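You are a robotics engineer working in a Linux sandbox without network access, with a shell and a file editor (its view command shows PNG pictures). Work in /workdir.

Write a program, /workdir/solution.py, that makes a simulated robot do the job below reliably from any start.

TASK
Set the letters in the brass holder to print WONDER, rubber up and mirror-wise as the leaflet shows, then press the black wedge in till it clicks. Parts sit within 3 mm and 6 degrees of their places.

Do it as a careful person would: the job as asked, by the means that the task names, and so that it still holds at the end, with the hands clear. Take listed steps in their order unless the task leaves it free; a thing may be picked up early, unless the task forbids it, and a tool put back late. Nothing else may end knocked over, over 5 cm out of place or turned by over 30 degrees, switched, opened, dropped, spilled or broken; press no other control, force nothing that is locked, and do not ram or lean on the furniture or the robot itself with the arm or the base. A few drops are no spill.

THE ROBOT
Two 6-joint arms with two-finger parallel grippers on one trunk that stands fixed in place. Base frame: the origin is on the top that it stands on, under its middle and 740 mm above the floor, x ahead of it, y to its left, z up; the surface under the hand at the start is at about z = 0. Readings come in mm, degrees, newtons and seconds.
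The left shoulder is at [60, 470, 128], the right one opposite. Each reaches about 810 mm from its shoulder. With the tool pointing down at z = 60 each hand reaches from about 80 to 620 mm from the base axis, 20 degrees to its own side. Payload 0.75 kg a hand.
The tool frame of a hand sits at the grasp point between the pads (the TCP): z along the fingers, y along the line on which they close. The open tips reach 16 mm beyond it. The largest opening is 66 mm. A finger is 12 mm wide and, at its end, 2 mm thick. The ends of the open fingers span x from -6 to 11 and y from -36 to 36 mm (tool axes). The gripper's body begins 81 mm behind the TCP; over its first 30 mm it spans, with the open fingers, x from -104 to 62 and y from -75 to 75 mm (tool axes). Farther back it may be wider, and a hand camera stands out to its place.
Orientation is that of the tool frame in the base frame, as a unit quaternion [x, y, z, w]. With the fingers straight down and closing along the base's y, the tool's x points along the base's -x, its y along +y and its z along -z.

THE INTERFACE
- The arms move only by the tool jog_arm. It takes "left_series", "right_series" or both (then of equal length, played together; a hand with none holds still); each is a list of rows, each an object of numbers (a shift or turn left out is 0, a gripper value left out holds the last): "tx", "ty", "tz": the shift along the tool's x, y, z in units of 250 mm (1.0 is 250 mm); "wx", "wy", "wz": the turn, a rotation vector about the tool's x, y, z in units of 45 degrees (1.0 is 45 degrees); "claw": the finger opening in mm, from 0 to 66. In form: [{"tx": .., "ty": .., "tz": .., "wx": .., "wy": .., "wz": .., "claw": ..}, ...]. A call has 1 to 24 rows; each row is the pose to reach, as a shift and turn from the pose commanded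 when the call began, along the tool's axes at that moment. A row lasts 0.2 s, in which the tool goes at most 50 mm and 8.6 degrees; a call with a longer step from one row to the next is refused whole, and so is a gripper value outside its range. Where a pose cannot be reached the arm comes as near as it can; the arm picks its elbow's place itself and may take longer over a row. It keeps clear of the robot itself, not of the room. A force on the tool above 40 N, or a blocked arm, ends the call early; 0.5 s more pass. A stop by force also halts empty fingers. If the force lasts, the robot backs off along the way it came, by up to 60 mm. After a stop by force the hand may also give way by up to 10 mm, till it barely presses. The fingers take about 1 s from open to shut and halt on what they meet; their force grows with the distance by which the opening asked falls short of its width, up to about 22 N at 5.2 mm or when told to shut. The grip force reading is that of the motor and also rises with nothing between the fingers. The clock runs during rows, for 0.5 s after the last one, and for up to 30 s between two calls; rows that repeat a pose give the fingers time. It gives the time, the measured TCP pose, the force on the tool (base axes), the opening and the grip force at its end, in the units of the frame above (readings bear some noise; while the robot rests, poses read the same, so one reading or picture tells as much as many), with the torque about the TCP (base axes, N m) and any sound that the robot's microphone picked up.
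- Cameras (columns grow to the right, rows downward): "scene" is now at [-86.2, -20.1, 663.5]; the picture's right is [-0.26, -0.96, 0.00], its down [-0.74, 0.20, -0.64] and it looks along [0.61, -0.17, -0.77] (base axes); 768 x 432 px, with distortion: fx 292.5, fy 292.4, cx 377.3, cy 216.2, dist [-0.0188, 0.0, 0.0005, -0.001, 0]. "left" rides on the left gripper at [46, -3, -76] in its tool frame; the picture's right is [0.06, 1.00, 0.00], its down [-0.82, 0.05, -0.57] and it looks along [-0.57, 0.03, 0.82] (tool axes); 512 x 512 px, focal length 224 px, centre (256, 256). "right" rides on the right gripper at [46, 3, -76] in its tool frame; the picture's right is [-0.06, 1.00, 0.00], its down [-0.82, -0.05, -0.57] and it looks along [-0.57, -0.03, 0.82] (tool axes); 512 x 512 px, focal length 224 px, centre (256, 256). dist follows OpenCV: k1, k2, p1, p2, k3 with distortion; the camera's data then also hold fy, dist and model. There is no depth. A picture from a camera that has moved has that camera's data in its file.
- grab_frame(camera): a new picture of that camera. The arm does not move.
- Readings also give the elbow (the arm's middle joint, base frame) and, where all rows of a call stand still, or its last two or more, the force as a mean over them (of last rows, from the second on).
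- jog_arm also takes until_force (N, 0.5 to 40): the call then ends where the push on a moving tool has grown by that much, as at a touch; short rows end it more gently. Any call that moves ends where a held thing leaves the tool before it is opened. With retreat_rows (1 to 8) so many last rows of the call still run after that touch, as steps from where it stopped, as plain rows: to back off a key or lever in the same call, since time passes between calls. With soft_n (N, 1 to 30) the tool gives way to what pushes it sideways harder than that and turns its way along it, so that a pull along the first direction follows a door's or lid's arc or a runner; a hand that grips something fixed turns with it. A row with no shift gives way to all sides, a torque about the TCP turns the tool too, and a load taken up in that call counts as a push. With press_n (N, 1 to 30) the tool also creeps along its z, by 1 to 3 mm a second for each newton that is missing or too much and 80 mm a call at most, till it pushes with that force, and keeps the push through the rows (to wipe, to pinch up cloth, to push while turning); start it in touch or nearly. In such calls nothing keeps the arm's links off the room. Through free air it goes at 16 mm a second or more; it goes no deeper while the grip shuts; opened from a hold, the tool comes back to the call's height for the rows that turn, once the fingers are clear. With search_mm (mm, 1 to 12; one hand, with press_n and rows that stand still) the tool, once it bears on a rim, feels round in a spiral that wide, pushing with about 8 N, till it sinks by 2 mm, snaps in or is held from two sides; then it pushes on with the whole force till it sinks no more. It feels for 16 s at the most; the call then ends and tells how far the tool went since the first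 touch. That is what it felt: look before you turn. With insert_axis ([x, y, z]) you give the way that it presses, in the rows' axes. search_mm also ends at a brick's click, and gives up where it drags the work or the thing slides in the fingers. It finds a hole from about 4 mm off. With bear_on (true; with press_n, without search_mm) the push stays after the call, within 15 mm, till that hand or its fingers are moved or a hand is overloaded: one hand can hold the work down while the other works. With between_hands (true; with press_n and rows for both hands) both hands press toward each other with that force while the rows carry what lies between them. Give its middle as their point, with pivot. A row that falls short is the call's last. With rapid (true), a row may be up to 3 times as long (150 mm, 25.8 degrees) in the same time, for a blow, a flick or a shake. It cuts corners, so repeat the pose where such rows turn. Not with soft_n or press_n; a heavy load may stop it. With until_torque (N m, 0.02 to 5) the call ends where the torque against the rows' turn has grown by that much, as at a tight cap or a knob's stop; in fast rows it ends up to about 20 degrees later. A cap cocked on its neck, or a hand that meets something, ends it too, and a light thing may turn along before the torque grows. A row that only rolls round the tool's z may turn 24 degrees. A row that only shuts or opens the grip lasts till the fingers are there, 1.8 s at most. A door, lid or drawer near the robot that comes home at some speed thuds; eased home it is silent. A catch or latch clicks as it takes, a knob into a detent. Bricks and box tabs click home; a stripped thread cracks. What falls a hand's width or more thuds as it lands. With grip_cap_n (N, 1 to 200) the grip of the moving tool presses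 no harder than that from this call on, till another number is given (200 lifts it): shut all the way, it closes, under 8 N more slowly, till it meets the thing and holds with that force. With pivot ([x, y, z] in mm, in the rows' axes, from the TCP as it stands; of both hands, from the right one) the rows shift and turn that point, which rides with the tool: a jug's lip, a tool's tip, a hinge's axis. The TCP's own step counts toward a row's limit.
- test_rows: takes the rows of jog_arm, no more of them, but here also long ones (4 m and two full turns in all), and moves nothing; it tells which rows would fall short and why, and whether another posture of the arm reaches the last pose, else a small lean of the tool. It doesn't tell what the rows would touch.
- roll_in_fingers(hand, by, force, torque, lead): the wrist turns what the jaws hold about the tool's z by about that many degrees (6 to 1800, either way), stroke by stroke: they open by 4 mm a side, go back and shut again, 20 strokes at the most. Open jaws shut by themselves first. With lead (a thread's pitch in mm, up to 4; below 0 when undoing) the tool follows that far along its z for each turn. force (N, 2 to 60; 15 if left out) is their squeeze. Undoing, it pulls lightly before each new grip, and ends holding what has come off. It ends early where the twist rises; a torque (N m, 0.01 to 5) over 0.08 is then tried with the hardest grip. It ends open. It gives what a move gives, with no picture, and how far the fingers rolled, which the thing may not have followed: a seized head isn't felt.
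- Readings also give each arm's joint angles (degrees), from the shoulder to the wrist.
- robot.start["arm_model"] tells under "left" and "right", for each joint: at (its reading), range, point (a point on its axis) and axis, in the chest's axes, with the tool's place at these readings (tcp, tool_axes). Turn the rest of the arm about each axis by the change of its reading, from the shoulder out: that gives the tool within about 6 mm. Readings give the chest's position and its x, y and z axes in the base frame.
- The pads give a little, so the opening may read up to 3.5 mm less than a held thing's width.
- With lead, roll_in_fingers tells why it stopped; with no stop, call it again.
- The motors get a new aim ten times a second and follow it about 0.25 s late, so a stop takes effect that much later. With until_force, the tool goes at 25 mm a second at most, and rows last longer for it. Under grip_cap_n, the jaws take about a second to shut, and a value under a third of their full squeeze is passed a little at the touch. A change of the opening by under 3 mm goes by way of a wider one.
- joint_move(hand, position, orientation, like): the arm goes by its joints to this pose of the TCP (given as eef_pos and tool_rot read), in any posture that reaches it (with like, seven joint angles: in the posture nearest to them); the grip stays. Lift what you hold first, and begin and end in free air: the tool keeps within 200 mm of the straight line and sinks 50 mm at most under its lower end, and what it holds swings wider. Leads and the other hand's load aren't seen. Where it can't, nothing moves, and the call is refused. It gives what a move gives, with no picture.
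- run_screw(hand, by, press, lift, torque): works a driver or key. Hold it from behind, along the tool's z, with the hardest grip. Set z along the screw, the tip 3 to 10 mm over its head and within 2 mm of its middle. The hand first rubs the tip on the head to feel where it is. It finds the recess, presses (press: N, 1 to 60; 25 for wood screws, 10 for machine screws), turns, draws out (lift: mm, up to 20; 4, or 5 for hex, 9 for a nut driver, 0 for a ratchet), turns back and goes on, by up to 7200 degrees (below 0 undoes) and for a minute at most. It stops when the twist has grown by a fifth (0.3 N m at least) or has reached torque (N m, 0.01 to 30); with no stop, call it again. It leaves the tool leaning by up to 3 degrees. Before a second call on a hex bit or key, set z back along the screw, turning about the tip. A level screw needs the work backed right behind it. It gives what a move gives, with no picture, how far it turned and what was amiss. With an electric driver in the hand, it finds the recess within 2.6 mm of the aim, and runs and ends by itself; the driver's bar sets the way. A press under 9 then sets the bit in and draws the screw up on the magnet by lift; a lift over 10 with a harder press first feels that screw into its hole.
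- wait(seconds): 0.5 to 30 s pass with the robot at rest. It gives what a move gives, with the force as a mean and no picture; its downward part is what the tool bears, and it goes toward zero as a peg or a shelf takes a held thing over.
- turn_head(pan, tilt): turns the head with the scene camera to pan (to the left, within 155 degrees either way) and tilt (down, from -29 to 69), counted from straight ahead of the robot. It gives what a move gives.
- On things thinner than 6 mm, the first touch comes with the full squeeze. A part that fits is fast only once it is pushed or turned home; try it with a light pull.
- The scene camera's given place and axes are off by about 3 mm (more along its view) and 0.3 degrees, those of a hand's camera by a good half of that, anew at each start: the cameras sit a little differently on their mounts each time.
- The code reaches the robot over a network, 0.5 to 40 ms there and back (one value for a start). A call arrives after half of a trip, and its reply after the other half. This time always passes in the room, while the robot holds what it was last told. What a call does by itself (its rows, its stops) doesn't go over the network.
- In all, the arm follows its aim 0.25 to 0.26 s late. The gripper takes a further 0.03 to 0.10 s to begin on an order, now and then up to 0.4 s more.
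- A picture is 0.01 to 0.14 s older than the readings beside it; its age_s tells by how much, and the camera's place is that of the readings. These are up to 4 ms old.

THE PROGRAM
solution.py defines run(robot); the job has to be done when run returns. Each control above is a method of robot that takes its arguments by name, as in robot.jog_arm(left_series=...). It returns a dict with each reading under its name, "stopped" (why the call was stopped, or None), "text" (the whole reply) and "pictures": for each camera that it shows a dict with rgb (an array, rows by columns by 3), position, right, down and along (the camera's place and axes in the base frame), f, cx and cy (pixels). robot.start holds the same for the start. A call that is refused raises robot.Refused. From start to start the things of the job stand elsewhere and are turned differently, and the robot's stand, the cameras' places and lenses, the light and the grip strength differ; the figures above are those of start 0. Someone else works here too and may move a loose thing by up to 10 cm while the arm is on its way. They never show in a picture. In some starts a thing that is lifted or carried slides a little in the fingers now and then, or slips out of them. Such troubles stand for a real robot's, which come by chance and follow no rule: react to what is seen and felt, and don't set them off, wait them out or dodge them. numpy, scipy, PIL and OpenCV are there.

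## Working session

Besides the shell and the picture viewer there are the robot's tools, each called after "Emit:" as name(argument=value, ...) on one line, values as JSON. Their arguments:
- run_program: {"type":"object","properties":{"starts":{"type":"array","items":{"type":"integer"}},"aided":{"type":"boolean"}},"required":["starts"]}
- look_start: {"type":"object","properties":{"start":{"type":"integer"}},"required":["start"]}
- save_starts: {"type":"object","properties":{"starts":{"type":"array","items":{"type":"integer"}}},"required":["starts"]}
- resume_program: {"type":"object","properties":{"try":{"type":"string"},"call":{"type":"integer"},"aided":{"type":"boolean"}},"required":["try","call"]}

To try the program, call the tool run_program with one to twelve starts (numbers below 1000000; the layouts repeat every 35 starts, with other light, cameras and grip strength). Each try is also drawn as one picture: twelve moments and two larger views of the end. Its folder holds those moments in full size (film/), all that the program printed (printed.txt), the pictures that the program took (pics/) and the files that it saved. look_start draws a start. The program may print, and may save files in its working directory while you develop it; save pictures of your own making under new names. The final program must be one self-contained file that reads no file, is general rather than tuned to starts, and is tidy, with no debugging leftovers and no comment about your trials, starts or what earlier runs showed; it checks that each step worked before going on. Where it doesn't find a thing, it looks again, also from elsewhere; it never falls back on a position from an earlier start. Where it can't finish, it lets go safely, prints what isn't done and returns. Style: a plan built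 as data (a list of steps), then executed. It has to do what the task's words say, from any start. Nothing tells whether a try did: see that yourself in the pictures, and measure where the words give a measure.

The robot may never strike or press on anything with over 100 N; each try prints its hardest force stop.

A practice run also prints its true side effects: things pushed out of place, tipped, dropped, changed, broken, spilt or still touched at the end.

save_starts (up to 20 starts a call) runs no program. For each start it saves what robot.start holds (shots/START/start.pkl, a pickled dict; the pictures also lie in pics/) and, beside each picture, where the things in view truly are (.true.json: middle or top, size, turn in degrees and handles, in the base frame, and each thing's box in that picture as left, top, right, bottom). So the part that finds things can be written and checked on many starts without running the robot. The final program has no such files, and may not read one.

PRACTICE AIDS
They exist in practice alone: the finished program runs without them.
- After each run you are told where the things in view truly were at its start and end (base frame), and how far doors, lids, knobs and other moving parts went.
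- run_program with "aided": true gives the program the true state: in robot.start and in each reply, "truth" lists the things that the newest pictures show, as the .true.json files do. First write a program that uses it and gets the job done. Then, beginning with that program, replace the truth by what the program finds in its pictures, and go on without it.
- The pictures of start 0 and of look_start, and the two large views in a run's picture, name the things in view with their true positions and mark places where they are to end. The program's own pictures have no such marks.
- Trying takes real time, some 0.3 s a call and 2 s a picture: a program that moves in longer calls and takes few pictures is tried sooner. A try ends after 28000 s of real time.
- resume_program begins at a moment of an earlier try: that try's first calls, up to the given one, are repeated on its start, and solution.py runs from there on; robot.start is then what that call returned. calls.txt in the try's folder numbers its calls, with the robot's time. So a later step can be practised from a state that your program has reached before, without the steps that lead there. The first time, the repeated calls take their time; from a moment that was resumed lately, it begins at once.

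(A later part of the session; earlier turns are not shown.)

```bash
cd /workdir; cat parts/p3* parts/p4*
```

```text
# ---------------------------------------------------------------------------------------- the arm

NEARLY = np.array([0.12, 0.7, 0.2, 0, 0, 0])


class Arm:
    """One arm.  Poses given to it are true ones; it allows for its joints' offsets and friction."""

    def __init__(self, robot, hand, sounds):
        self.robot, self.hand, self.sounds, self.reply = robot, hand, sounds, robot.start
        self.command = self.reading()
        self.mount = inverse(self.reading()) @ camera_pose(robot.start["pictures"][hand])
        self.mount_error = np.eye(4)
        self.offsets, self.doubt = np.zeros(6), np.eye(6) * 3.0 ** 2
        self.bias, self.adrift = np.zeros(6), True

    def value(self, name):
        return self.reply[f"{self.hand}_{name}"]

    def reading(self):
        return pose(self.value("eef_pos"), Rotation.from_quat(self.value("tool_rot")).as_matrix())

    def axes(self, tool):
        return forward(self.hand, joints_for(self.hand, tool)).axes

    def to_true(self, tool, sign=1):
        return pose(tool[:3, 3], spin(sign * self.offsets @ self.axes(tool)) @ tool[:3, :3])

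    def to_read(self, tool):
        near = self.to_true(tool, -1)
        return pose(tool[:3, 3], spin(-self.offsets @ self.axes(near)) @ tool[:3, :3])

    def tool(self):
        return self.to_true(self.reading())

    def learn(self, view, error, spread):
        """Refine the joints' offsets from the turn by which a view is off, and right the view."""
        axes = self.axes(view.reading).T
        self.doubt += np.eye(6) * 0.15 ** 2
        gain = self.doubt @ axes.T @ np.linalg.inv(axes @ self.doubt @ axes.T + spread)
        self.offsets = self.offsets + gain @ error
        self.doubt -= gain @ axes @ self.doubt
        before = view.tool
        self.place(view)
        return view.tool @ inverse(before)

    def tilt_doubt(self):
        axes = self.axes(self.reading()).T[:2]
        return max(0.5, np.sqrt(np.trace(axes @ self.doubt @ axes.T) / 2))

    def place(self, view):
        view.tool = self.to_true(view.reading)
        view.camera = view.tool @ self.mount_error @ self.mount

    def look(self):
        picture = self.robot.grab_frame(camera=self.hand)["pictures"][self.hand]
        view = View(picture, np.eye(4))
        view.reading = camera_pose(picture) @ inverse(self.mount)
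        self.place(view)
        view.hide_fingers(view.tool, self.value("grip_width"))
        return view

    def calibrate(self):
        """Find from the fingers' outline where the camera sits on the hand."""
        view, fingers = self.look(), Fingers(self.value("grip_width"))
        view.blind[:] = 0
        fits = [view.fit(fingers, view.tool @ shift(z=z), (0.05, 0.05, 0.05, 3, 3, 4),
                         (14, 10, 6, 6, 4, 3, 2, 2)) for z in (0, -3, 3)]
        fit = max(fits, key=lambda fit: fit.share)
        if fit.share > 0.7:
            self.mount_error = inverse(fit.pose) @ view.tool @ self.mount_error
        return fit.share > 0.7

    def rows(self, commands, claw=None):
        """The arguments that give commanded poses to the robot, one to a row."""
        rows = []
        for change in inverse(self.command) @ commands:
            numbers = np.r_[change[:3, 3] / 250, spin_of(change) / 45]
            rows.append(dict(zip(("tx", "ty", "tz", "wx", "wy", "wz"), map(float, numbers))))
            if claw is not None:
                rows[-1]["claw"] = float(claw)
        return {f"{self.hand}_series": rows}

    def can_take(self, tool):
        """Whether the robot lets the hand come this close to the arm's own foot."""
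        inward = (SHOULDER[self.hand] - carry(tool, [(0, 0, 0), (0, 0, -110)]))[:, :2]
        distance = np.linalg.norm(inward, axis=1)
        if distance.min() > 190:
            return True
        closer = shift(*5 * inward[0] / distance[0]) @ self.to_read(tool)
        return "no clear posture" not in self.robot.test_rows(**self.rows([closer]))["text"]

    def send(self, commands, claw=None, step=40):
        """Go through commanded poses in rows of at most this step; tells whether all were met."""
        stops = []
        for a, b in zip([self.command, *commands], commands):
            count = 1 + int(max(np.linalg.norm((b - a)[:3, 3]) / step, angle_between(a, b) / 7.6))
            stops += [between(a, b, (i + 1) / count) for i in range(count)]
        for batch in np.array_split(stops, -(-len(stops) // 22)):
            self.reply = self.robot.jog_arm(**self.rows(batch, claw))
            self.command = batch[-1]
            self.sounds.append(str(self.reply.get("heard") or ""))
            if self.reply["stopped"]:
                self.command, self.adrift = self.reading(), True
                raise Trouble(self.reply["stopped"])
            if "out of reach" in self.reply["text"]:
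                self.command, self.adrift = self.lead(self.joints(), 0), True
                return False
        return True

    def grip(self, opening):
        self.send([self.command] * 2, opening)

    def aim(self, goal, now):
        """The joint angles for a goal; a heavy joint that is nearly there stays where it is."""
        goal, free = self.to_read(goal), np.ones(6, bool)
        wanted, weight = joints_for(self.hand, goal), np.array([1, 1, 1, 0.7, 0.7, 2.0])
        for group in ([1], [0, 2]):
            free[group] = abs(wanted - now)[group] > NEARLY[group]
            wanted[~free] = now[~free]
            chain = forward(self.hand, wanted)
            levers = np.radians(np.cross(chain.axes, chain.tool[:3, 3] - chain.points))
            miss = np.r_[goal[:3, 3] - chain.tool[:3, 3], spin_of(goal @ inverse(chain.tool))]
            wanted[free] += np.linalg.lstsq((np.c_[levers, chain.axes][free] * weight).T,
                                            miss * weight, rcond=None)[0]
        return wanted, np.sign(wanted - now) * (abs(wanted - now) > 0.1)

    def lead(self, joints, ways):
        """The command that takes the joints to these angles against their friction."""
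        points = forward(self.hand, joints).points - SHOULDER[self.hand]
        elbow, wrist = points[[2, 4]] @ spin((0, 0, joints[0]))[:, 0]
        load = (0.8 * elbow + 1.5 * wrist) / 1000
        sag = np.array([0, -1.22 * load, -0.42, 0, 0, 0])
        friction = np.array([0.14, 1.02 * load, 0.43, 0.18, 0.15, 0.22])
        return forward(self.hand, joints + sag + ways * friction + self.bias).tool

    def joints(self):
        return joints_for(self.hand, self.reading())

    def glide(self, goal, *before):
        """Go to a goal through free air, and note how far the joints stay behind."""
        wanted, ways = self.aim(goal, self.joints())
        commands = [self.lead(*self.aim(tool, self.joints())) for tool in before]
        commands += [self.lead(wanted, ways)] * 2 + [self.lead(wanted, 0)]
        if self.send(commands, step=12):
            self.bias += 0.5 * np.clip(wanted - self.joints(), -0.6, 0.6) * (1, 0, 1, 1, 1, 1)

    def settle(self, goal, within, tries):
        """Glide to a goal again and again till the tool is there; gives the distance left."""
        for _ in range(tries):
            off = inverse(goal) @ self.tool()
            if max(np.linalg.norm(off[:3, 3]), *abs(spin_of(off)) / (1.2, 1.2, 0.6)) < within:
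                break
            self.glide(goal)
        return np.linalg.norm((goal - self.tool())[:3, 3])

    def push(self, *goals):
        """Go slowly through goals that may lie beyond what the tool meets."""
        commands, now = [], self.joints()
        for goal in goals:
            now, ways = self.aim(goal, now)
            commands.append(self.lead(now, ways))
        self.send(commands, step=2)

    def follow(self, tools, claw=None):
        """Sweep through poses that lie close together."""
        self.bias[:] = 0
        commands = [self.lead(joints_for(self.hand, self.to_read(tool)), 0) for tool in tools]
        if not self.send(commands, claw):
            raise Trouble(f"the {self.hand} arm falls short")
        if self.adrift:                          # at first, or after a call cut short, the command is unknown
            self.reply = self.robot.joint_move(
                hand=self.hand, position=self.command[:3, 3].tolist(),
                orientation=Rotation.from_matrix(self.command[:3, :3]).as_quat().tolist(),
                like=self.value("joint angles"))
            self.adrift = False
# --------------------------------------------------------------------------------------- the room

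BODY = np.array([[[-30, -75, -112], [30, 75, -81]], [[-106, -23, -135], [-30, 23, -81]],
                 [[30, -10, -90], [62, 10, -66]], [[-32, -32, -220], [32, 32, -112]]], float)
BODY += np.array([[-8], [8]])                    # boxes round the hand, with a margin
FIXED = np.array([(10, 0, z, 28) for z in range(0, 480, 30)]        # balls round the head's post
                 + [(*shoulder[:2], z, 62) for shoulder in SHOULDER.values() for z in (40, 110)]
                 + [(*shoulder[:2] + 82 * spin((0, 0, angle))[:2, 0], 3, 18)
                    for shoulder in SHOULDER.values() for angle in range(0, 360, 15)])
RIM_BALLS = np.array([(x, y, RIM - 5, 5) for x in range(-72, 73, 6) for y in (-15, 15)]
                     + [(x, y, RIM - 5, 5) for x in (-72, 72) for y in (-8, 0, 8)], float)
RASTER = np.array([(x, y, 16) for x in (90, 200, 310, 420) for y in range(-520, 200, 130)
                   if x > 200 or y > -300]       # places to search: a grid, and round the arm's foot
                  + [SHOULDER["right"] + spin((0, 0, angle)) @ (145, 0, -112)
                     for angle in (-35, 5, 45, 85)])
LEAFLET_LEAN, LONGEST_SPAN = np.radians(36), 594.0
FINGERTIP = np.array([3.0, 0.0, 17.0])
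FINGER_EDGES = np.array([[-6.2, 0.0, 4.0], [10.7, 0.0, 4.0]])       # level with the letters' tops
TUMBLED = (turn(y=90), turn(x=90), turn(x=180))
GRASPS = sorted((abs(pitch) / 12 + abs(along) / 2 + abs(skew) * 0.6, pitch, along, skew)
                for pitch in (0, 12, -12, 24, -24, 34, -36, -48)
                for along in (0, 4, -4) for skew in (0, 15, -15, 30, -30))
TRAVEL_HEIGHT, LOOK_HEIGHT, LAST_LOOK = 100.0, 75.0, 26.0    # the last two: over a grasp
DETOUR = 5.0                                     # the cost of putting a piece down on the way
Setting = namedtuple("Setting", "cost facing entry end")     # entry and end: along the holder


def finger_boxes(opening):
    one = np.array([[[-4, 0, 6], [10, 5, 18]], [[-7, 0, -6], [13, 12, 6]],
                    [[-15, 0, -30], [16, 24, -6]], [[-20, 0, -81], [20, 40, -30]]], float)
    one[..., 1] += opening / 2
    return np.concatenate([one, np.sort(one * (1, -1, 1), axis=1)])


def to_wrist(hand, tool):
    return tool[:3, 3] - HAND_LENGTH * tool[:3, 2] - SHOULDER[hand]


def within_reach(hand, tool):
    """A pose drawn in toward the shoulder as far as the arm needs it."""
    wrist = to_wrist(hand, tool)
    part = np.sqrt((LONGEST_SPAN - 4) ** 2 - wrist[2] ** 2) / np.hypot(*wrist[:2])
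    return shift(*wrist[:2] * min(part - 1, 0)) @ tool


def raised(hand, tool, height):
    """A pose higher up: back along the tool, but plumb among the things where the arm has room."""
    cramped = apart(tool, pose(SHOULDER[hand])) < 160
    plumb = 0 if cramped else np.clip(60 - tool[2, 3], 0, height)
    return shift(z=plumb) @ tool @ shift(z=(height - plumb) / tool[2, 2])


def lifted(hand, tool, height):
    return within_reach(hand, raised(hand, tool, height))


def to_polar(hand, tool):
    """A pose as bearing and distance from the shoulder, height, heading and lean."""
    x, y, z = tool[:3, 3] - SHOULDER[hand]
    joints = joints_for(hand, tool)
    heading = np.degrees(np.arctan2(-tool[0, 1], tool[1, 1]))
    heading = joints[0] - joints[5] + wrap(heading - joints[0] + joints[5])
    lean = spin_of(inverse(turn(z=heading) @ DOWN) @ tool)
    return np.r_[np.degrees(np.arctan2(y, x)), np.hypot(x, y), z, heading, lean]


def sweep(hand, stops):
    """The poses of a sweep round the shoulder through polar stops."""
    tools = []
    for a, b in zip(stops, stops[1:]):
        length = np.linalg.norm((np.radians(b[0] - a[0]) * max(a[1], b[1]), *(b - a)[1:3]))
        count = 1 + int(max(length / 30, np.linalg.norm((b - a)[3:]) / 7))
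        for bearing, distance, z, heading, *lean in np.linspace(a, b, count + 1)[1:]:
            position = SHOULDER[hand] + spin((0, 0, bearing)) @ (distance, 0, z)
            tools.append(pose(position) @ turn(z=heading) @ DOWN @ turn(*lean))
    return tools


def sweeps(hand, start, goal):
    """Ways from one pose to another: the direct one, then ways over the open middle."""
    ends = to_polar(hand, start), to_polar(hand, goal)
    yield sweep(hand, ends)
    for z, turning in itertools.product((5, 100), (0, 1)):
        hubs = []
        for bearing, _, _, heading, *_ in ends:
            inward = np.clip(bearing, *sorted(-SIDE[hand] * np.array([20, 60])))
            hubs.append(np.r_[inward, 330, z, heading + turning * (inward - bearing), 0, 0, 0])
        yield sweep(hand, (ends[0], *hubs, ends[1]))


def pitch_of(tool):
    """How far a tool is turned from straight down about the line on which its fingers close."""
    return np.degrees(np.arctan2(tool[2, 0], -tool[2, 2]))


def grasp_width(name, hold):
    return np.ptp(SHAPES[name].corners @ hold[:3, 1])


def holds(name, piece):
    """The ways to take a piece from above, as (effort, the tool's pose in the piece's frame)."""
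    corners = carry(piece, SHAPES[name].corners)
    x, y, _ = carry(piece, SHAPES[name].middle)
    z = corners[:, 2].min() + np.clip(np.ptp(corners[:, 2]) - 6, 11, 22)
    for effort, pitch, along, skew in GRASPS:
        for axis, side in itertools.product(np.argsort(abs(piece[2, :3]))[:2], (90, -90)):
            heading = np.degrees(np.arctan2(piece[1, axis], piece[0, axis])) + side + skew
            tip = upright(x, y, heading, z) @ shift(x=along) @ turn(y=pitch) @ DOWN @ shift(z=6)
            yield effort, inverse(piece) @ tip @ pose(-FINGERTIP)


def gripped(name, hold):
    """A hold after the fingers have squared the piece up and centred it between them."""
    middle, piece = SHAPES[name].middle, inverse(hold)
    piece = turned(piece, righting(piece, axis=1), middle)
    return inverse(shift(y=-carry(piece, middle)[1]) @ piece)


class Room:
    """What is known of the things on the table."""

    def __init__(self, arms):
        self.arms = arms
        self.wall, self.leaflet = -590.0, upright(430, -200, 0)
        self.holder = None
        self.row = []            # the pieces that are set
        self.slack = 0.0         # how far they stand from the holder's plain end
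        self.pieces = {}         # the poses of the loose ones that have been told apart
        self.dropped = set()     # the pieces that may have tumbled
        self.stopovers = []      # the pieces that have been put down on the way
        self.failed = []         # the hands and tool poses that did not get at a piece
< truncated lines 308-351 >
...fit.share < 0.4:
            return False
        if self.holder is None:
            self.holder = upright(*fit.pose[:2, 3], yaw_of(fit.pose))
        swing = wrap(yaw_of(fit.pose) - yaw_of(self.holder), 180)
        if apart(fit.pose, self.holder) > 12 or abs(swing) > 8:
            self.holder = upright(*fit.pose[:2, 3], yaw_of(self.holder) + swing)
        return True

    def survey(self, view):
        """Take stock from the head's picture; tells whether the holder is in it."""
        self.map_bounds(view)
        table = self.on_table(view.ground()) & (view.blind == 0)
        found = self.map_holder(view, table)
        for pixels in itertools.chain(*view.things(table & ~self.holder_mask(view, 1), 12)):
            points = view.drop(pixels, 16)
            if np.ptp(points, axis=0).max() < 70:
                self.spots = self.spots_beyond(points.mean(0), 12) + [points.mean(0)]
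        around = np.array(list(itertools.product(range(-60, 61, 10), range(-60, 61, 10), [0])))
        light = view.sample(view.grey, RASTER[:, None] + around).mean(1)
        self.shades = list(filter(self.on_table, RASTER[np.argsort(light)]))
        return found

    def holder_mask(self, view, margin):
        """The pixels that show the holder and the row in it."""
        mask = np.zeros_like(view.blind)
        if self.holder is not None:
            view.cover(mask, carry(self.holder, HOLDER.corners), margin)
            for name in self.row:
                view.cover(mask, carry(self.seat(name), SHAPES[name].corners), margin)
        return mask > 0

    def rest_height(self, point):
        return FLOOR if self.in_holder(point, -8) else 0.0

    def read(self, view, tilt):
        """The loose stamps that stand in a hand's picture, as (letter, fit), the nearest first."""
        found = []
        for z in (0.0, FLOOR):
            for top, a, b in view.rubber_tops(z):
                point = carry(top, (0, 0, RUBBER_TOP))
                if self.on_table(point) and self.rest_height(point) == z and view.shows(point):
                    found.append(view.read_stamp(top, a, b, tilt))
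        return sorted((stamp for stamp in found if stamp and stamp[0] not in self.row),
                      key=lambda stamp: apart(stamp[1].pose, view.camera))

    def notice(self, view, tilt):
        """Note what a hand's picture shows, and strike out what has gone.

        Gives the patches of wood that are no standing stamp.
        """
        seen, known = {}, np.uint8(self.holder_mask(view, 6))
        for letter, fit in self.read(view, tilt):
            seen[letter] = fit.pose
            view.cover(known, carry(fit.pose, SHAPES[letter].corners))
        warm, dark = view.things(self.on_table(view.ground()) & (known == 0) & (view.blind == 0), 90)
        warm = [view.drop(pixels, 14).mean(0) for pixels in warm]
        spots = list(warm)
        for pixels in dark:
            spot, rests = view.drop(pixels, 16).mean(0), [np.eye(4)]
            if WEDGE not in self.row and view.shows(spot, 16):
                rests += TUMBLED[:2] * (WEDGE in self.dropped)
                fit = (view.make_out(WEDGE, spot, rests, tilt)
                       or view.make_out(WEDGE, spot, rests[:1], tilt, TOPS))
                if fit:
                    seen[WEDGE] = fit.pose
                    spots.append(spot)
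        self.spots = [spot for spot in self.spots if not view.shows(spot, 20)]
        self.spots += [spot for spot in spots if view.shows(spot, 20)]
        for name in list(self.pieces):
            point = self.middle(name)
            if view.shows(point, 20) and all(np.linalg.norm(point - spot) > 24 for spot in spots):
                self.forget(name)
        for name, place in seen.items():
            self.note(name, place)
        return warm

    def note(self, name, place):
        point = carry(place, SHAPES[name].middle)
        rotation = turn(*righting(place)) @ pose(rotation=place[:3, :3])
        self.pieces[name] = SHAPES[name].resting(rotation, *point[:2], self.rest_height(point))

    def spots_beyond(self, point, distance):
        return [spot for spot in self.spots if np.hypot(*(spot - point)[:2]) > distance]

    def strangers(self):
        """The spots at which no known piece stands."""
        return [spot for spot in self.spots if not self.in_holder(spot, 6) and all(
            np.hypot(*(spot - self.middle(name))[:2]) > 26 for name in self.pieces)]

    def lose(self, name):
        """Count a piece among the unknown things again; it may have tumbled."""
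        self.pieces.pop(name, None)
        self.dropped.add(name)

    def forget(self, name):
        self.spots = self.spots_beyond(self.middle(name), 20)
        del self.pieces[name]

    def balls(self, without=None, holder=True):
        """Balls (x, y, z, radius) round all that stands about."""
        balls = [FIXED] + [[(*spot, 16)] for spot in self.strangers()]
        balls += [[(*self.middle(name), 16)] for name in self.pieces if name != without]
        if holder and self.holder is not None:
            balls.append(np.c_[carry(self.holder, RIM_BALLS[:, :3]), RIM_BALLS[:, 3]])
            balls += [[(*carry(self.seat(name), (0, 0, 21)), 10)] for name in self.row]
        return np.vstack(balls)

    def clearance(self, hand, tool, opening, balls):
        """How many mm a pose is from touching something or from the arm's limits."""
        joints = joints_for(hand, tool)
        limits = (LONGEST_SPAN - np.linalg.norm(to_wrist(hand, tool)), joints[4] - 14,
                  3 * np.min((joints - JOINT_RANGE[0], JOINT_RANGE[1] - joints)) - 24)
        crook = SHOULDER[hand][1] + 300 * np.prod(np.sin(np.radians(joints[:2])))
        boxes = np.concatenate([BODY, finger_boxes(opening)])
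        local = carry(inverse(tool), balls[:, :3])[:, None]
        outside = np.maximum(np.maximum(boxes[:, 0] - local, local - boxes[:, 1]), 0)
        loose = (np.linalg.norm(outside, axis=-1) - balls[:, 3:]).min()
        corners = carry(tool, boxes[:, np.indices((2, 2, 2)).reshape(3, 8).T, range(3)])
        _, y, z = corners.reshape(-1, 3).T
        behind = carry(inverse(self.leaflet), corners)[..., 0].ravel()
        leaflet = z * np.sin(LEAFLET_LEAN) - behind * np.cos(LEAFLET_LEAN)
        other_job = np.minimum(np.maximum(235 - y, z - 60), np.maximum(275 - y, z - 145))
        return min(*limits, crook - self.wall - 42, loose, z.min(), y.min() - self.wall - 4,
                   leaflet.min(), other_job.min())

    def strain(self, hand, tools, opening, balls, leeway=4):
        """What it costs to bring the tool to these poses; infinite where it does not fit."""
        least = np.inf
        for tool in tools:
            least = min(least, self.clearance(hand, tool, opening, balls))
            if least < -leeway:
                return np.inf
        if not all(map(self.arms[hand].can_take, tools)):
            return np.inf
        return max(0, 12 - least) / 8 + max(0, -least) * 2 + 0.5 * (hand == "left")

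    def route(self, hand, start, goal, opening):
        """The poses of the first way to a goal that keeps clear of all things."""
        start, above = (lifted(hand, tool, max(0, TRAVEL_HEIGHT - tool[2, 3]))
                        for tool in (start, goal))
        balls, ways = self.balls(), []
        enough = min(12, *(self.clearance(hand, tool, opening, balls) for tool in (start, above)))
        for tools in sweeps(hand, start, above):
            least = min(self.clearance(hand, tool, opening, balls) for tool in tools)
            ways.append((least - 100 * (not all(map(self.arms[hand].can_take, tools))), tools))
            if ways[-1][0] > enough - 2:
                break
        return [start, *max(ways, key=lambda way: way[0])[1], goal]

    def viewpoint(self, arm, point, distance, headings=range(0, 360, 30)):
        """A hand and a pose from which its camera has a point in the clear part of its picture."""
        balls, options, least, best = self.balls(), [], np.inf, None
        for hand, heading, pitch, aside in itertools.product(SIDE, headings, (0, 18, -18, -34),
                                                             (0, 60, -60)):
            tool = (pose(point) @ turn(z=heading) @ turn(y=pitch) @ DOWN
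                    @ shift(0.09 * distance - 46, aside, 76 - distance))
            rolling = abs(joints_for(hand, tool)[5] - arm.joints()[5]) / 150
            effort = abs(pitch) / 12 + abs(aside) / 40 + (rolling if hand == arm.hand else 3)
            options.append((effort, hand, tool))
        for effort, hand, tool in sorted(options, key=lambda option: option[0]):
            if effort < least and (cost := effort + self.strain(hand, [tool], 60, balls)) < least:
                least, best = cost, (hand, tool)
        return best

    def table_strain(self, hand, name, piece, hold, leeway=4):
        tools = [piece @ hold, *(lifted(hand, piece @ hold, z) for z in (LAST_LOOK, LOOK_HEIGHT))]
        return self.strain(hand, tools, grasp_width(name, hold) + 13, self.balls(name), leeway)

    def setting(self, hand, name, hold, leeway=0):
        """The best way to set a piece that is held so, if there is one.

        Where the plain end is hard to get at, the row stays short of it until later pieces push it.
        """
        if (abs(hold[1, 1]) < 0.99 or hold[2, 2] > -0.75
                or carry(hold, FINGERTIP)[2] < RIM - FLOOR + 1.5):
            return None
        balls, best = self.balls(without=name, holder=False), Setting(np.inf, None, 0, 0)
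        most = min(most_slack(name), self.slack if self.row else np.inf)
        for slack, half in itertools.product(np.unique(np.minimum(range(0, 100, 15), most)),
                                             range(1 + (name in TWO_WAY))):
            end = slot(name) + slack
            entry = slot(name) + GAP + (self.slack if self.row else slack)
            cost, facing = slack / 25, turn(z=180 * half)
            if name == WEDGE:                    # its fingers should pass beside the last letter
                entry = end = slot(name) + self.slack / 2
                cost += 2 * max(0, -5.5 - carry(facing @ hold, FINGER_EDGES)[:, 0].min())
            if cost < best.cost:
                tools = [self.holder @ shift(x, 0, FLOOR + z) @ facing @ hold
                         for x, z in ((end, 0), (entry, 0), (entry, 36))]
                tools.append(lifted(hand, tools[0], 55))
                stretch = max(np.linalg.norm(to_wrist(hand, tool)) for tool in tools[:2]) - 545
                cost += max(0, stretch) / 10 + self.strain(hand, tools, DEPTH + 10, balls, leeway)
                if cost < best.cost:
                    best = Setting(cost, facing, entry, end)
        return best if best.cost < np.inf else None

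    def free_places(self, name):
        """Roomy places on the table, the handiest first."""
        balls = self.balls(without=name)
        places = np.array([(x, y, 16) for x in range(110, 450, 30) for y in range(-390, 160, 30)
                           if np.hypot(x - 60, abs(y) - 470) > 225])
        room = (np.linalg.norm(places[:, None] - balls[:, :3], axis=-1) - balls[:, 3]).min(1)
        room = np.minimum(room, -carry(inverse(self.leaflet), places)[:, 0] - 30)
        cost = np.linalg.norm(places - (280, -100, 16), axis=1) - 4 * np.minimum(room, 65)
        return places[np.argsort(cost)][room[np.argsort(cost)] > 28]

    def best_setters(self, name):
        """The few hands and holds that take and set a piece most easily, as (cost, hand, hold)."""
        ways, least = [], np.inf
        for effort, hold in itertools.takewhile(lambda way: 2 * way[0] < least + 2.5,
                                                holds(name, np.eye(4))):
            for hand in SIDE:
                if setting := self.setting(hand, name, hold):
                    ways.append((2 * effort + setting.cost, hand, hold))
                    least = min(least, ways[-1][0])
        return sorted((way for way in ways if way[0] < least + 2.5), key=lambda way: way[0])

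    def stopover(self, hand, name, hold, piece):
        """A pose on the table from which a piece that is held so is nearer to being set."""
        rests = [piece @ turn(*hold[:3, 1] * angle) for angle in (0, 90, -90)]
        rests = [pose(rotation=spin(righting(rest)) @ rest[:3, :3]) for rest in rests]
        rest = min(rests, key=lambda rest: lean_of(rest) + 1000 * (abs(pitch_of(rest @ hold)) > 62))
        pitch = pitch_of(rest @ hold)            # what the wrist can't turn, the piece tips back
        rest = rest @ turn(*hold[:3, 1] * (np.clip(pitch, -40, 36) - pitch))
        setters, least, best = self.best_setters(name) if lean_of(rest) < 45 else [], np.inf, None
        for x, y, _ in self.free_places(name):
            for yaw in range(0, 360, 30):
                goal = SHAPES[name].resting(turn(z=yaw) @ rest, x, y)
                if (cost := self.table_strain(hand, name, goal, hold)) < least:
                    flat = turned(goal, righting(goal), (0, 0, 0))
                    onward = (way[0] - setters[0][0] + self.table_strain(way[1], name, flat, way[2])
                              for way in setters)
                    cost += min(*onward, 4 * DETOUR) if setters else 0
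                    if cost < least:
                        least, best = cost, goal
            if least < 1.6:
                break
        return best

    def best_pick(self, name, piece):
        """The cheapest hand and hold to pick a piece up with, and whether they can set it."""
        least, best, setters = np.inf, None, self.best_setters(name)
        detour = DETOUR * (1 + self.stopovers.count(name)) + (setters[0][0] if setters else 0)
        for effort, hold in itertools.takewhile(lambda way: way[0] < least, holds(name, piece)):
            for hand in SIDE:
                cost = effort + 2 * DETOUR * sum(
                    hand == other and apart(piece @ hold, tool) < 20
                    and angle_between(piece @ hold, tool) < 19 for other, tool in self.failed)
                if cost < least and (cost := cost + self.table_strain(hand, name, piece, hold)) < least:
                    onward = detour * (1 if lean_of(piece) < 45 else 2 - self.rights(piece, hold))
                    setting = lean_of(piece) < 45 and self.setting(hand, name, hold)
                    direct = bool(setting) and effort + setting.cost < onward
                    cost += effort + setting.cost if direct else onward
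                    if cost < least:
                        least, best = cost, (hand, hold, direct)
        return best

    @staticmethod
    def rights(piece, hold):
        """Whether a quarter turn of the wrist brings a tumbled piece nearer to standing."""
        rests = (piece @ turn(*hold[:3, 1] * angle) for angle in (90, -90))
        return any(lean_of(rest) < lean_of(piece) - 45 and abs(pitch_of(rest @ hold)) < 57
                   for rest in rests)
```

```bash
cd /workdir; cat parts/p5*; cat harness.py
```

```text
# ---------------------------------------------------------------------------------------- the job

HOVER = 58.0                                     # a carried piece's foot over the holder's base
ENTRY_SIDE, ENTRY_ROLL = 3.5, 5.0                # a piece enters with one edge of its foot first
SLIDES = sorted(itertools.product((0, 4, -4, 8, -8), (0, 6), (0, 16, -16, 32, -32)),
                key=lambda slide: np.abs(slide) @ (4, 2, 1))     # in the fingers: x, z and pitch
ATTEMPTS = 10


class Job:
    def __init__(self, robot):
        self.robot, self.sounds = robot, []
        self.arms = {hand: Arm(robot, hand, self.sounds) for hand in SIDE}
        self.room, self.arm = Room(self.arms), self.arms["left"]
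        self.held, self.hold = None, None        # the piece in the hand, and the tool's pose on it
        self.direct = False                      # whether this hold is the one to set it with
        self.entry = 1                           # the side of the channel to enter from
        self.stale = False                       # whether things may have moved since the survey

    # ------------------------------------------------------------------------------------ moving

    def travel(self, goal, claw=None):
        arm = self.arm
        opening = max(arm.value("grip_width"), claw or 0)
        arm.follow(self.room.route(arm.hand, arm.tool(), goal, opening), claw)
        self.check_grip()

    def rise(self, height):
        tool = self.arm.tool()
        self.arm.glide(lifted(self.arm.hand, tool, height), lifted(self.arm.hand, tool, height / 2))

    def park(self):
        home = upright(395, SHOULDER[self.arm.hand][1], 0, 230) @ DOWN
        if apart(home, self.arm.tool()) > 30:
            self.travel(home)

    def use(self, hand):
        """Give the table to one arm."""
        if hand != self.arm.hand:
            self.park()
            self.arm = self.arms[hand]

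    def open_fingers(self):
        self.arm.grip(grasp_width(self.held, self.hold) + 12)

    def release(self):
        """Ease off, let go and lift the hand away."""
        self.arm.glide(self.arm.tool())
        self.open_fingers()
        self.held = None
        self.rise(55)

    def check_grip(self):
        if self.held and self.arm.value("grip_width") < grasp_width(self.held, self.hold) - 7:
            raise Trouble(f"the {self.held} has left the fingers")

    # ----------------------------------------------------------------------------------- looking

    def survey(self):
        """Look over the table with the head, the arms out of the way."""
        self.park()
        for pan, tilt in ((-20, 62), (0, 66), (-40, 58)):
            self.robot.turn_head(pan=pan, tilt=tilt)
            picture = self.robot.grab_frame(camera="scene")["pictures"]["scene"]
            if self.room.survey(View(picture, camera_pose(picture))):
                self.stale = False
                return
        raise Trouble("the holder is not in sight")

    def level(self, view, place, spread):
        """Learn the hand's tilt from a thing that lies flat; gives that thing's true pose."""
        spread = place[:3, :3] @ np.diag(np.square(spread)) @ place[:3, :3].T
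        return self.arm.learn(view, righting(place), spread) @ place

    def study(self):
        """Take a picture with the hand and note the loose pieces in it."""
        view = self.arm.look()
        for _, fit in self.room.read(view, self.arm.tilt_doubt())[:1]:
            distance = np.linalg.norm(view.camera[:3, 3] - carry(fit.pose, (0, 0, RUBBER_TOP)))
            if distance < 200:
                self.level(view, fit.pose, ((distance / 140) ** 2, (distance / 140) ** 2, 100))
        return view, self.room.notice(view, self.arm.tilt_doubt())

    def visit(self, point, distance=160, **options):
        """Bring a hand's camera over a point; tells whether that can be done."""
        found = self.room.viewpoint(self.arm, point, distance, **options)
        if found:
            self.use(found[0])
            self.travel(found[1], 60)
        return bool(found)

    def find(self, name):
        """Look at one unknown thing after the other, and then all over, till a piece is found."""
        room = self.room
        for thorough in (False, False, True):
            if name in room.pieces:
                return
            if self.stale:
                self.survey()
            visited, fallen, shades = [], [], room.shades * thorough
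            while name not in room.pieces:
                spots = [spot for spot in room.strangers()
                         if all(np.linalg.norm(spot - done) > 20 for done in visited)]
                if not spots and (fallen or not shades):
                    break
                spots.sort(key=lambda spot: (spot[1] > 150, apart(pose(spot), self.arm.tool())))
                visited.append((spots or shades).pop(0))
                if self.visit(visited[-1] + (0, 0, 12)):
                    view, patches = self.study()
                    fits = [view.make_out(name, spot, TUMBLED, self.arm.tilt_doubt())
                            for spot in patches * (name in room.dropped - {WEDGE})
                            if view.shows(spot, 15)]
                    fallen += filter(None, fits)
            if name not in room.pieces and fallen:
                room.note(name, max(fallen, key=lambda fit: fit.share).pose)
            self.stale = name not in room.pieces
        if name not in room.pieces:
            raise Trouble(f"the {name} is nowhere to be seen")

    def sight_piece(self, view, name, guess):
        """The exact pose of a loose piece that lies about where it is thought to."""
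        blind, ticks = view.cluttered() if name == WEDGE else None, np.linspace(-6, 6, 9)
        spread = spread_of(guess, self.arm.tilt_doubt())
        for shape in (SHAPES[name], TOPS[name])[self.room.in_holder(guess[:3, 3]):]:
            place = view.best_outline(shape, nudges(guess, ticks, ticks, [0]), blind)
            fit = view.fit(shape, place, spread, (4, 3, 2, 2), blind)
            if fit.share > 0.6 and fit.count > 7:
                break
        else:
            self.room.lose(name)
            raise Trouble(f"the {name} is not where it was")
        doubt = 1 if shape is SHAPES[name] else 4
        piece = self.level(view, fit.pose, doubt + 100 * np.round(abs(fit.pose[2, :3])))
        return turned(piece, righting(piece), SHAPES[name].middle + 9 * piece[2, :3])

    def sight_hold(self, view, on_brass=False):
        """See how the piece sits in the fingers; over brass, only if its top has moved."""
        name, free, fits = self.held, abs(self.hold[:3, 1]), []
        if on_brass and name == WEDGE:
            return self.sight_wedge(view)
        blind, piece = view.blind * (name == WEDGE), inverse(self.hold)
        if on_brass and view.fit(TOPS[name], view.tool @ piece, [0.01] * 6, (2,), blind).share > 0.68:
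            return
        for x, z, pitch in SLIDES:
            guess = view.tool @ shift(x, 0, z + 12) @ turn(y=pitch) @ shift(z=-12) @ piece
            fit = view.fit(SHAPES[name], guess, np.r_[1 + 7 * free, 4 - 3 * free], blind=blind,
                           on_brass=on_brass)
            legible = name != WEDGE and carry(inverse(fit.pose), view.camera[:3, 3])[2] > 55
            score = (fit.share + (view.reads(name, fit.pose) if legible else 0.75)
                     - angle_between(view.tool @ piece, fit.pose) / 150)
            fits.append((score, fit))
            if score > 1.62:
                break
        score, fit = max(fits, key=lambda pair: pair[0])
        if fit.share < 0.55 or score < 1.15:
            raise Trouble(f"the {name} does not sit right in the fingers")
        self.hold = inverse(fit.pose) @ view.tool

    def sight_wedge(self, view):
        """Before dark things the held wedge shows no more than how far it has slid down."""
        fits = [view.fit(SHAPES[WEDGE], view.tool @ inverse(self.hold) @ shift(z=-z),
                         [0.01] * 5 + [1.5], (2, 2)) for z in (0, 2.5, 5, 7.5)]
        fit = max(fits, key=lambda fit: fit.share)
        if fit.share > 0.5:
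            self.hold = inverse(fit.pose) @ view.tool

    def sight_holder(self, view, search=True):
        """Find the holder in a hand's picture, or without a search, only trim its pose."""
        room, blind, tilt = self.room, view.blind.copy(), self.arm.tilt_doubt()
        guess, shape = room.holder, FilledHolder(len(room.row[:LETTERS]), room.slack)
        if self.held:
            view.cover(blind, carry(view.tool @ inverse(self.hold), SHAPES[self.held].corners))
        if search:
            places = nudges(guess, range(-24, 25, 6), range(-24, 25, 3), range(-9, 10, 3))
            alongs, spread = sorted(range(-30, 31, 5), key=abs), (0.3 * tilt, tilt, 5, 5, 5, 5)
        else:
            places = nudges(guess, [0], range(-6, 7), [0])
            alongs, spread = [0], (0.3 * tilt, tilt, 2, 1, 5, 3)
        found = view.best_outline(shape, places, blind, 4)
        found, fits = found @ shift(carry(inverse(found), guess[:3, 3])[0]), []
        for x in alongs:
            fits.append(view.fit(shape, found @ shift(x), spread, (8, 6, 4, 3, 2, 2), blind))
            if fits[-1].share > 0.9 and fits[-1].across >= 6:
                break
        fit = max(fits, key=lambda fit: fit.share + min(fit.across, 6) / 30
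                  - (apart(fit.pose, found) / 60) ** 2)
        if not search and fit.count < 8 and (fit.share > 0.6 or not fit.count):
            return
        if fit.share < 0.6 or search and (fit.count < 20 or fit.across < 4):
            self.stale = search
            raise Trouble("the holder is not where it was")
        holder = self.level(view, fit.pose, (100, max(1, 70 / fit.count) ** 2, 100))
        near = np.clip(carry(inverse(holder), view.camera[:3, 3])[0], -60, 60)
        room.holder = turned(holder, righting(holder), (near, 0, RIM))

    def view_holder(self):
        """A picture of the whole holder from above."""
        headings = yaw_of(self.room.holder) + np.array([90, -90, 65, -65, 115, -115])
        if not self.visit(carry(self.room.holder, (0, 0, RIM)), 190, headings=headings):
            raise Trouble("no hand gets over the holder")
        view = self.arm.look()
        self.sight_holder(view)
        return view

    def shortfall(self, view, letter):
        """How far from its place a picture shows a letter of the row; None if it is not there."""
        seat = self.room.holder @ shift(slot(letter), 0, FLOOR)
        places = nudges(seat, np.arange(-4, self.room.slack + 14, 0.5), (-1.5, 0, 1.5), [0])
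        matches = [view.reads(letter, place) for place in places]
        if max(matches) > 0.55:
            return carry(inverse(seat), places[np.argmax(matches), :3, 3])[0]
        return None

    # ---------------------------------------------------------------------------------- handling

    def pick(self, name):
        self.find(name)
        room, planned = self.room, self.room.pieces[name]
        way = room.best_pick(name, planned)
        if way is None:
            if self.visit(room.middle(name), 130):
                self.study()
            else:
                room.forget(name)
            raise Trouble(f"no hand gets at the {name}")
        hand, hold, self.direct = way
        self.use(hand)
        arm, width = self.arm, grasp_width(name, hold)
        self.travel(lifted(hand, planned @ hold, LOOK_HEIGHT), width + 13)
        room.failed.append((hand, planned @ hold))
        view, _ = self.study()
        if name not in room.pieces:
            self.stale = True
            raise Trouble(f"the {name} is no longer there")
        piece = room.pieces[name]
        if name in TWO_WAY and angle_between(piece, planned) > 90:
            piece = piece @ turn(z=180)
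        if apart(piece, planned) > 30 or angle_between(piece, planned) > 20:
            return
        piece = self.sight_piece(view, name, piece)
        if room.table_strain(hand, name, piece, hold, leeway=8) == np.inf:
            return
        arm.settle(raised(hand, piece @ hold, LAST_LOOK), 2.5, 2)
        piece = self.sight_piece(arm.look(), name, piece)
        if arm.settle(piece @ hold, 1.3, 4) > 4.5:
            raise Trouble(f"the fingers do not get round the {name}")
        self.held, self.hold = name, gripped(name, inverse(piece) @ arm.tool())
        room.forget(name)
        arm.grip(0)
        self.check_grip()
        room.failed.clear()
        self.rise(60)
        self.check_grip()
        self.sight_hold(arm.look())

    def put_down(self):
        """Stand the held piece on a free part of the table, from where it can be set."""
        arm, name = self.arm, self.held
        goal = self.room.stopover(arm.hand, name, self.hold, arm.tool() @ inverse(self.hold))
        if goal is None:
            raise Trouble(f"there is no room to put the {name} down")
        self.travel(lifted(arm.hand, goal @ self.hold, 45))
        self.sight_hold(arm.look())
        arm.settle(shift(z=7) @ goal @ self.hold, 2, 3)
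        for z in np.arange(0, -15, -2.5):
            height = arm.tool()[2, 3]
            arm.push(shift(z=z) @ goal @ self.hold)
            if height - arm.tool()[2, 3] < 1.2 and self.bears():
                break
        self.check_grip()
        self.room.note(name, goal)
        self.room.stopovers.append(name)
        self.release()

    def lookout(self, tool):
        """The least shift along the holder that has the camera over an end of it or of the row."""
        arm, room, options = self.arm, self.room, []
        marks = [(x * HOLDER_LENGTH / 2, 0, RIM) for x in (-1, 1)]
        marks += [(row_end(count) + room.slack, 0, FLOOR + RUBBER_TOP)
                  for count in {0, len(room.row[:LETTERS])} if room.row]
        for x in range(-120, 121, 5):
            place = within_reach(arm.hand, shift(*x * room.holder[:3, 0]) @ tool)
            camera = inverse(room.holder) @ place @ arm.mount
            _, down, along = carry(inverse(camera), marks).T
            off_centre = abs(np.degrees(np.arctan2(down, along)) + 36)
            off_centre[:2] += 100 * (camera[0, 3] * np.array([-1, 1]) > HOLDER_LENGTH / 2 - 6)
            options.append((max(off_centre.min(), 5) + abs(x) / 25, place))
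        return next((place for _, place in sorted(options, key=lambda option: option[0])
                     if room.strain(arm.hand, [place], DEPTH, FIXED) < 2.5), tool)

    def insert(self, setting):
        """Bring the held piece over the channel, let it down and close it up to the row."""
        arm, room, name = self.arm, self.room, self.held

        def at(z, y=0.0, roll=0.0, x=setting.entry):
            foot = shift(x, self.entry * y, z) @ turn(x=self.entry * roll)
            return room.holder @ foot @ setting.facing @ self.hold

        def look(search):
            view = arm.look()
            self.sight_hold(view, on_brass=True)
            self.sight_holder(view, search)

        self.travel(self.lookout(at(HOVER)))
        look(True)
        if not room.setting(arm.hand, name, self.hold, leeway=8):
            return
        arm.settle(at(HOVER - 6), 2, 2)
        arm.settle(at(RIM + 7, ENTRY_SIDE, ENTRY_ROLL), 2, 2)
        look(False)
        arm.settle(at(RIM + 4, ENTRY_SIDE, ENTRY_ROLL), 1, 4)
        self.direct = name != WEDGE              # a wedge that jams is taken up afresh
        self.enter(at)
        if name == WEDGE:
            self.press_home()
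        else:
            self.close_up(at, setting.end)
            self.check_grip()
        room.slack = (setting.end - slot(name)) * (name != WEDGE)
        room.row.append(name)
        self.release()

    def enter(self, at):
        """Dip one edge of the foot into the channel, slide to the far wall, straighten and sink."""
        arm, name = self.arm, self.held
        for deeper in (0, 2, 4):
            arm.push(at(RIM - 3 - deeper, ENTRY_SIDE, ENTRY_ROLL))
            if self.foot()[2] < RIM - 2 or self.bears():
                break
        height = self.foot()[2] - 0.7
        side = np.inf
        for beyond in (1.5, 4, 7, 10):
            arm.push(at(height, -beyond, ENTRY_ROLL))
            before, side = side, self.entry * self.foot()[1]
            if side < 1.6 or side < 3.2 and before - side < 1:
                break
        side, stride = side - 1, 3.5
        for _ in range(6):
            height = self.foot()[2]
            arm.push(at(max(height - stride, FLOOR - 1), side))
            sunk, side = height - self.foot()[2], self.entry * self.foot()[1]
            if self.foot()[2] < FLOOR + 2 or sunk < 1.5 and self.bears():
                break
            stride = 4.5 if self.bears() else 7
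        highest = FLOOR + (6 if name == WEDGE else 4.5)
        if self.foot()[2] > highest:
            self.sight_hold(arm.look(), on_brass=True)
        if self.foot()[2] > highest and not self.latched():
            self.entry = -self.entry
            raise Trouble(f"the {name} does not go down into the channel")

    def close_up(self, at, end):
        """Push the held letter along the channel, and the row before it."""
        _, side, height = self.foot() * (1, self.entry, 1)
        for beyond in (3.5, 7, 11):
            if self.foot()[0] > end + 2.5:
                self.arm.push(at(height + 1, side, x=self.foot()[0]),
                              at(height + 1, side, x=end - beyond))
        if self.foot()[2] > height + 2.5:
            self.arm.push(at(height, side, x=self.foot()[0] - 1))

    def press_home(self):
        """Press the held wedge down, harder and harder, till it clicks and stays in when let go."""
        arm = self.arm
        for _ in range(3):
            tool = arm.tool()
            for depth in np.arange(2, 18, 1.5):
                if not self.latched() and not self.bears(22):
                    arm.push(shift(z=-depth) @ tool)
            self.open_fingers()
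            if self.latched():
                return
            arm.settle(shift(*2 * self.room.holder[:2, 0], 1) @ tool, 1, 3)     # away from the row
            self.hold = self.hold @ inverse(tool) @ arm.tool()
            arm.grip(0)
        raise Trouble("the wedge does not click")

    def latched(self):
        """Whether the wedge has been heard to click in, and not to come loose since."""
        heard = " ".join(self.sounds)
        return heard.rfind("snap") > heard.rfind("pop")

    def bears(self, force=4.5):
        return self.arm.value("force")[2] > force

    def foot(self):
        """Where the held piece's foot is in the holder's frame."""
        return (inverse(self.room.holder) @ self.arm.tool() @ inverse(self.hold))[:3, 3]

    def recover(self):
        """Get the hand into free air, and make sure of what it holds."""
        if self.held == WEDGE and self.latched():
            self.open_fingers()
            self.room.row = list(ROW)
        if self.held in self.room.row:
            self.release()
        if self.held and self.arm.value("grip_width") < grasp_width(self.held, self.hold) - 7:
            self.room.lose(self.held)
            self.held, self.stale = None, True
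        if self.arm.tool()[2, 3] < 80:
            self.rise(90 - self.arm.tool()[2, 3])

    # ------------------------------------------------------------------------------------- steps

    def take_stock(self):
        """Clear the view, find the holder and see which of its ends takes the wedge."""
        for hand in SIDE:
            self.use(hand)
            self.park()
            if not self.arm.calibrate():
                raise Trouble(f"the {hand} camera does not show its fingers")
        self.survey()
        view = self.view_holder()
        patch = np.array(list(itertools.product(range(-4, 5), range(-4, 5), [FLOOR])))
        plain, marked = (view.sample(view.channels[..., YELLOW], carry(
            self.room.holder, patch + (x, 0, 0))).mean() for x in (-MARK, MARK))
        if min(plain, marked) > 0.6 * max(plain, marked):
            raise Trouble("the wedge's place does not show in the holder")
        if plain < marked:
            self.room.holder = self.room.holder @ turn(z=180)

    def set_piece(self, name):
        """Bring the row as far as this piece, and see that it is right."""
        room = self.room
        for _ in range(16):
            if self.stale:
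                self.survey()
            if name in room.row:
                return self.check_row()
            if not self.held:
                self.pick(ROW[len(room.row)])
            elif self.direct and (setting := room.setting(self.arm.hand, self.held, self.hold, 8)):
                self.insert(setting)
            else:
                self.put_down()
        raise Trouble(f"the {name} cannot be brought to the holder")

    def check_row(self):
        """See that the letters are there and leave room; if not, count them as loose again."""
        room, view = self.room, self.view_holder()
        if WEDGE in room.row and not self.latched():
            room.row.remove(WEDGE)
            room.lose(WEDGE)
            raise Trouble("the wedge has come loose")
        for count, letter in enumerate(room.row[:LETTERS]):
            if view.shows(carry(room.seat(letter), (0, 0, GLYPH_TOP)), 9):
                short = self.shortfall(view, letter)
                if short is None or short > most_slack(room.row[-1]) + 4.5:
                    for name in room.row[count:]:
                        room.note(name, room.seat(name))
                    del room.row[count:]
                    raise Trouble(f"the {letter} is not in its place")
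                if letter == room.row[-1]:
                    room.slack = max(0.0, short)

    def let_go(self):
        """Leave off safely: nothing in the hand, and the hand out of the way."""
        for action in (self.recover, self.put_down, self.park):
            try:
                if self.held or action != self.put_down:
                    action()
            except (Trouble, self.robot.Refused) as trouble:
                print(f"While letting go: {trouble}.")


Step = namedtuple("Step", "words action arguments", defaults=[()])
PLAN = [
    Step("find the holder and the wedge's place in it", Job.take_stock),
    *(Step(f"set the {name}", Job.set_piece, (name,)) for name in ROW[:LETTERS]),
    Step("press the wedge in till it clicks", Job.set_piece, (WEDGE,)),
    Step("take the hands away", Job.park),
]


def carry_out(job, step):
    """Try a step until it has worked; tells whether it has."""
    for attempt in range(ATTEMPTS):
        try:
            if attempt:
                job.recover()
            step.action(job, *step.arguments)
            return True
        except (Trouble, job.robot.Refused) as trouble:
            print(f"Trying to {step.words}: {trouble}.")
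    return False


def run(robot):
    job = Job(robot)
    for number, step in enumerate(PLAN):
        if not carry_out(job, step):
            job.let_go()
            print("Not done: " + "; ".join(left.words for left in PLAN[number:]) + ".")
            return
    print("WONDER is set and the wedge has clicked.")


# ======================= DEV HARNESS =======================
import os, sys, pickle, time, traceback
np.set_printoptions(suppress=True, precision=1, linewidth=200)
NAMES={c:f'letter {c.lower()} stamp' for c in 'WONDERAS'}; NAMES['wedge']='locking wedge'; NAMES['holder']='brass letter holder'
class Logged:
    def __init__(s,r): s.r=r; s.start=r.start; s.Refused=r.Refused; s.log=[]; s.n=0; s.last=r.start; s.truth={}; s.hook=None; s.take(r.start)
    def take(s,out):
        for t in out.get('truth') or []: s.truth[t['name']]=t
    def __getattr__(s,name):
        def f(**k):
            if s.hook: s.hook(name,k)
            out=getattr(s.r,name)(**k); s.n+=1
            if name=='grab_frame': say('  pic',max(os.listdir('pics'),key=lambda f:int(f.split('_')[0])) if os.path.isdir('pics') else '') if 0 else None
            if 'clock' in out: s.last=out
            if name=='grab_frame': s.take(out)
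            if name!='test_rows' and 'short' in out['text']: say('SHORT',[l for l in out['text'].splitlines() if 'short' in l])
            if 'leant' in out['text']: say('LEANT',[l for l in out['text'].splitlines() if 'leant' in l])
            if out.get('heard'): say('HEARD',out['heard'],out.get('right_force'),out.get('left_force'))
            if out.get('stopped'): say('STOP',out['stopped'])
            s.log.append((s.n,name,k,{a:b for a,b in out.items() if a!='pictures'})); return out
        return f
R=None; OUT=None; DEPTHS=[0]
def say(*a): print('%3d %5.0f'%(R.n,R.last['clock']),' '*DEPTHS[0],*a,file=OUT,flush=True)
def tpose(name):
    t=R.truth.get(NAMES[name]); return t and upright(*t['centre'][:2],t['yaw'],t['foot_top_z'][0])
def trel(name):
    h,p=tpose('holder'),tpose(name)
    if h is None or p is None: return ''
    return 'TRUE %s dxyz %s yaw %.0f tilt %s'%(name,carry(inverse(h),p[:3,3])-(slot(name),0,0),wrap(yaw_of(p)-yaw_of(h),180 if name in TWO_WAY else 360),R.truth[NAMES[name]]['tilt'])
def desc(m): return '%s %s'%(m[:3,3],spin_of(m))
def trace(cls,name,after=None,before=None):
    f=getattr(cls,name)
    def g(s,*a,**k):
        if before: say(name,before(s,*a,**k))
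        DEPTHS[0]+=bool(before)
        try: r=f(s,*a,**k)
        except Trouble as t:
            if before: say('!!',name,t)
            raise
        finally: DEPTHS[0]-=bool(before)
        if after: say(name,'->',after(s,r,*a,**k))
        return r
    setattr(cls,name,g); return g
def pieces(j): return ' '.join('%s(%d,%d,%d%s)'%(n,p[0,3],p[1,3],yaw_of(p),',L%d'%lean_of(p) if lean_of(p)>5 else '') for n,p in j.room.pieces.items())+' strangers '+str([tuple(np.int32(s[:2]).tolist()) for s in j.room.strangers()])
def rel(j): 
    if not j.held: return desc(j.room.holder)
    m=inverse(j.room.holder)@j.arm.tool()@inverse(j.hold); return 'piece %s %s'%(m[:3,3]-(slot(j.held),0,0),spin_of(m))
def install():
    trace(Job,'pick',before=lambda j,n:n,after=lambda j,r,n:'%s %s w %.1f direct %d hold %s'%(j.held,j.arm.hand,j.arm.value('grip_width'),j.direct,j.held and '%s pitch %.0f'%(j.hold[:3,3],pitch_of(j.hold))))
    trace(Job,'put_down',before=lambda j:j.held,after=lambda j,r:pieces(j))
    trace(Job,'insert',before=lambda j,s:'%s cost %.1f slack %.0f entry %.0f'%(j.held,s.cost,s.end-slot(j.held),s.entry-slot(j.held)))
    trace(Job,'survey',after=lambda j,r:pieces(j)+' H '+desc(j.room.holder))
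    trace(Job,'study',after=lambda j,r:pieces(j)+' off '+str(j.arm.offsets))
    trace(Job,'sight_piece',after=lambda j,r,v,n,g:desc(r)+' true '+(desc(tpose(n)) if tpose(n) is not None else ''))
    trace(Job,'sight_holder',after=lambda j,r,*a:rel(j)+' '+(trel(j.held) if j.held else ''))
    trace(Job,'check_row',after=lambda j,r:'slack %.1f '%j.room.slack+trel(j.room.row[-1]))
    trace(Job,'recover',before=lambda j:'')
    f=View.fit
    def fit(s,shape,guess,spread,*a,**k):
        r=f(s,shape,guess,spread,*a,**k); c=sys._getframe(1).f_code.co_name
        if c in('sight_holder','sight_piece') and r.share<0.8 or c=='make_out' and r.share>0.6 and shape is not SHAPES[WEDGE]: say('  fit',c,'%.2f n%d a%d'%r[1:],desc(inverse(guess)@r.pose))
        return r
    View.fit=fit
    def recorded(name):
        f=getattr(Job,name)
        def g(s,v,*a,**k):
            r=s.room; REC.append((R.n,name,a,k,dict(camera=v.camera,tool=v.tool,held=s.held,hold=s.hold,holder=r.holder,row=list(r.row),slack=r.slack,tilt=s.arm.tilt_doubt())))
            return f(s,v,*a,**k)
        setattr(Job,name,g)
    for n in ('sight_hold','sight_holder','sight_piece'): recorded(n)
    sh=Job.sight_hold
    def sight_hold(s,v,**k):
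        h=s.hold; sh(s,v,**k); d=h@inverse(s.hold)
        if np.linalg.norm(d[:3,3])>1.5 or angle_between(h,s.hold)>2: say('  SLID',desc(d),k)
    Job.sight_hold=sight_hold
    p=Arm.push
    def push(s,*goals):
        try: p(s,*goals)
        finally:
            j=JOB[0]; say('  push',rel(j) if j.held else (inverse(j.room.holder)@s.tool())[:3,3],'F',j.room.holder[:3,:3].T@s.value('force'),'w',s.value('grip_width'))
    Arm.push=push
    st=Arm.settle
    def settle(s,goal,within,tries):
        n=R.n; d=st(s,goal,within,tries)
        if d>within: say('  settle left %.1f of %.1f after %d'%(d,within,R.n-n))
        return d
    Arm.settle=settle
    i=Job.__init__
    def init(s,r): i(s,r); JOB.append(s)
    Job.__init__=init
JOB=[]; REC=[]
_run=run
def run(robot):
    global R,OUT
    R=Logged(robot); OUT=open('res.txt','w'); install()
    if 'sabotage' in globals(): sabotage(R)
    t=time.process_time()
    try: _run(R)
    finally:
        pickle.dump((R.start,R.log),open('log.pkl','wb')); pickle.dump(REC,open('rec.pkl','wb'))
        print('calls',R.n,'clock',R.last['clock'],'cpu %.0f'%(time.process_time()-t))
```

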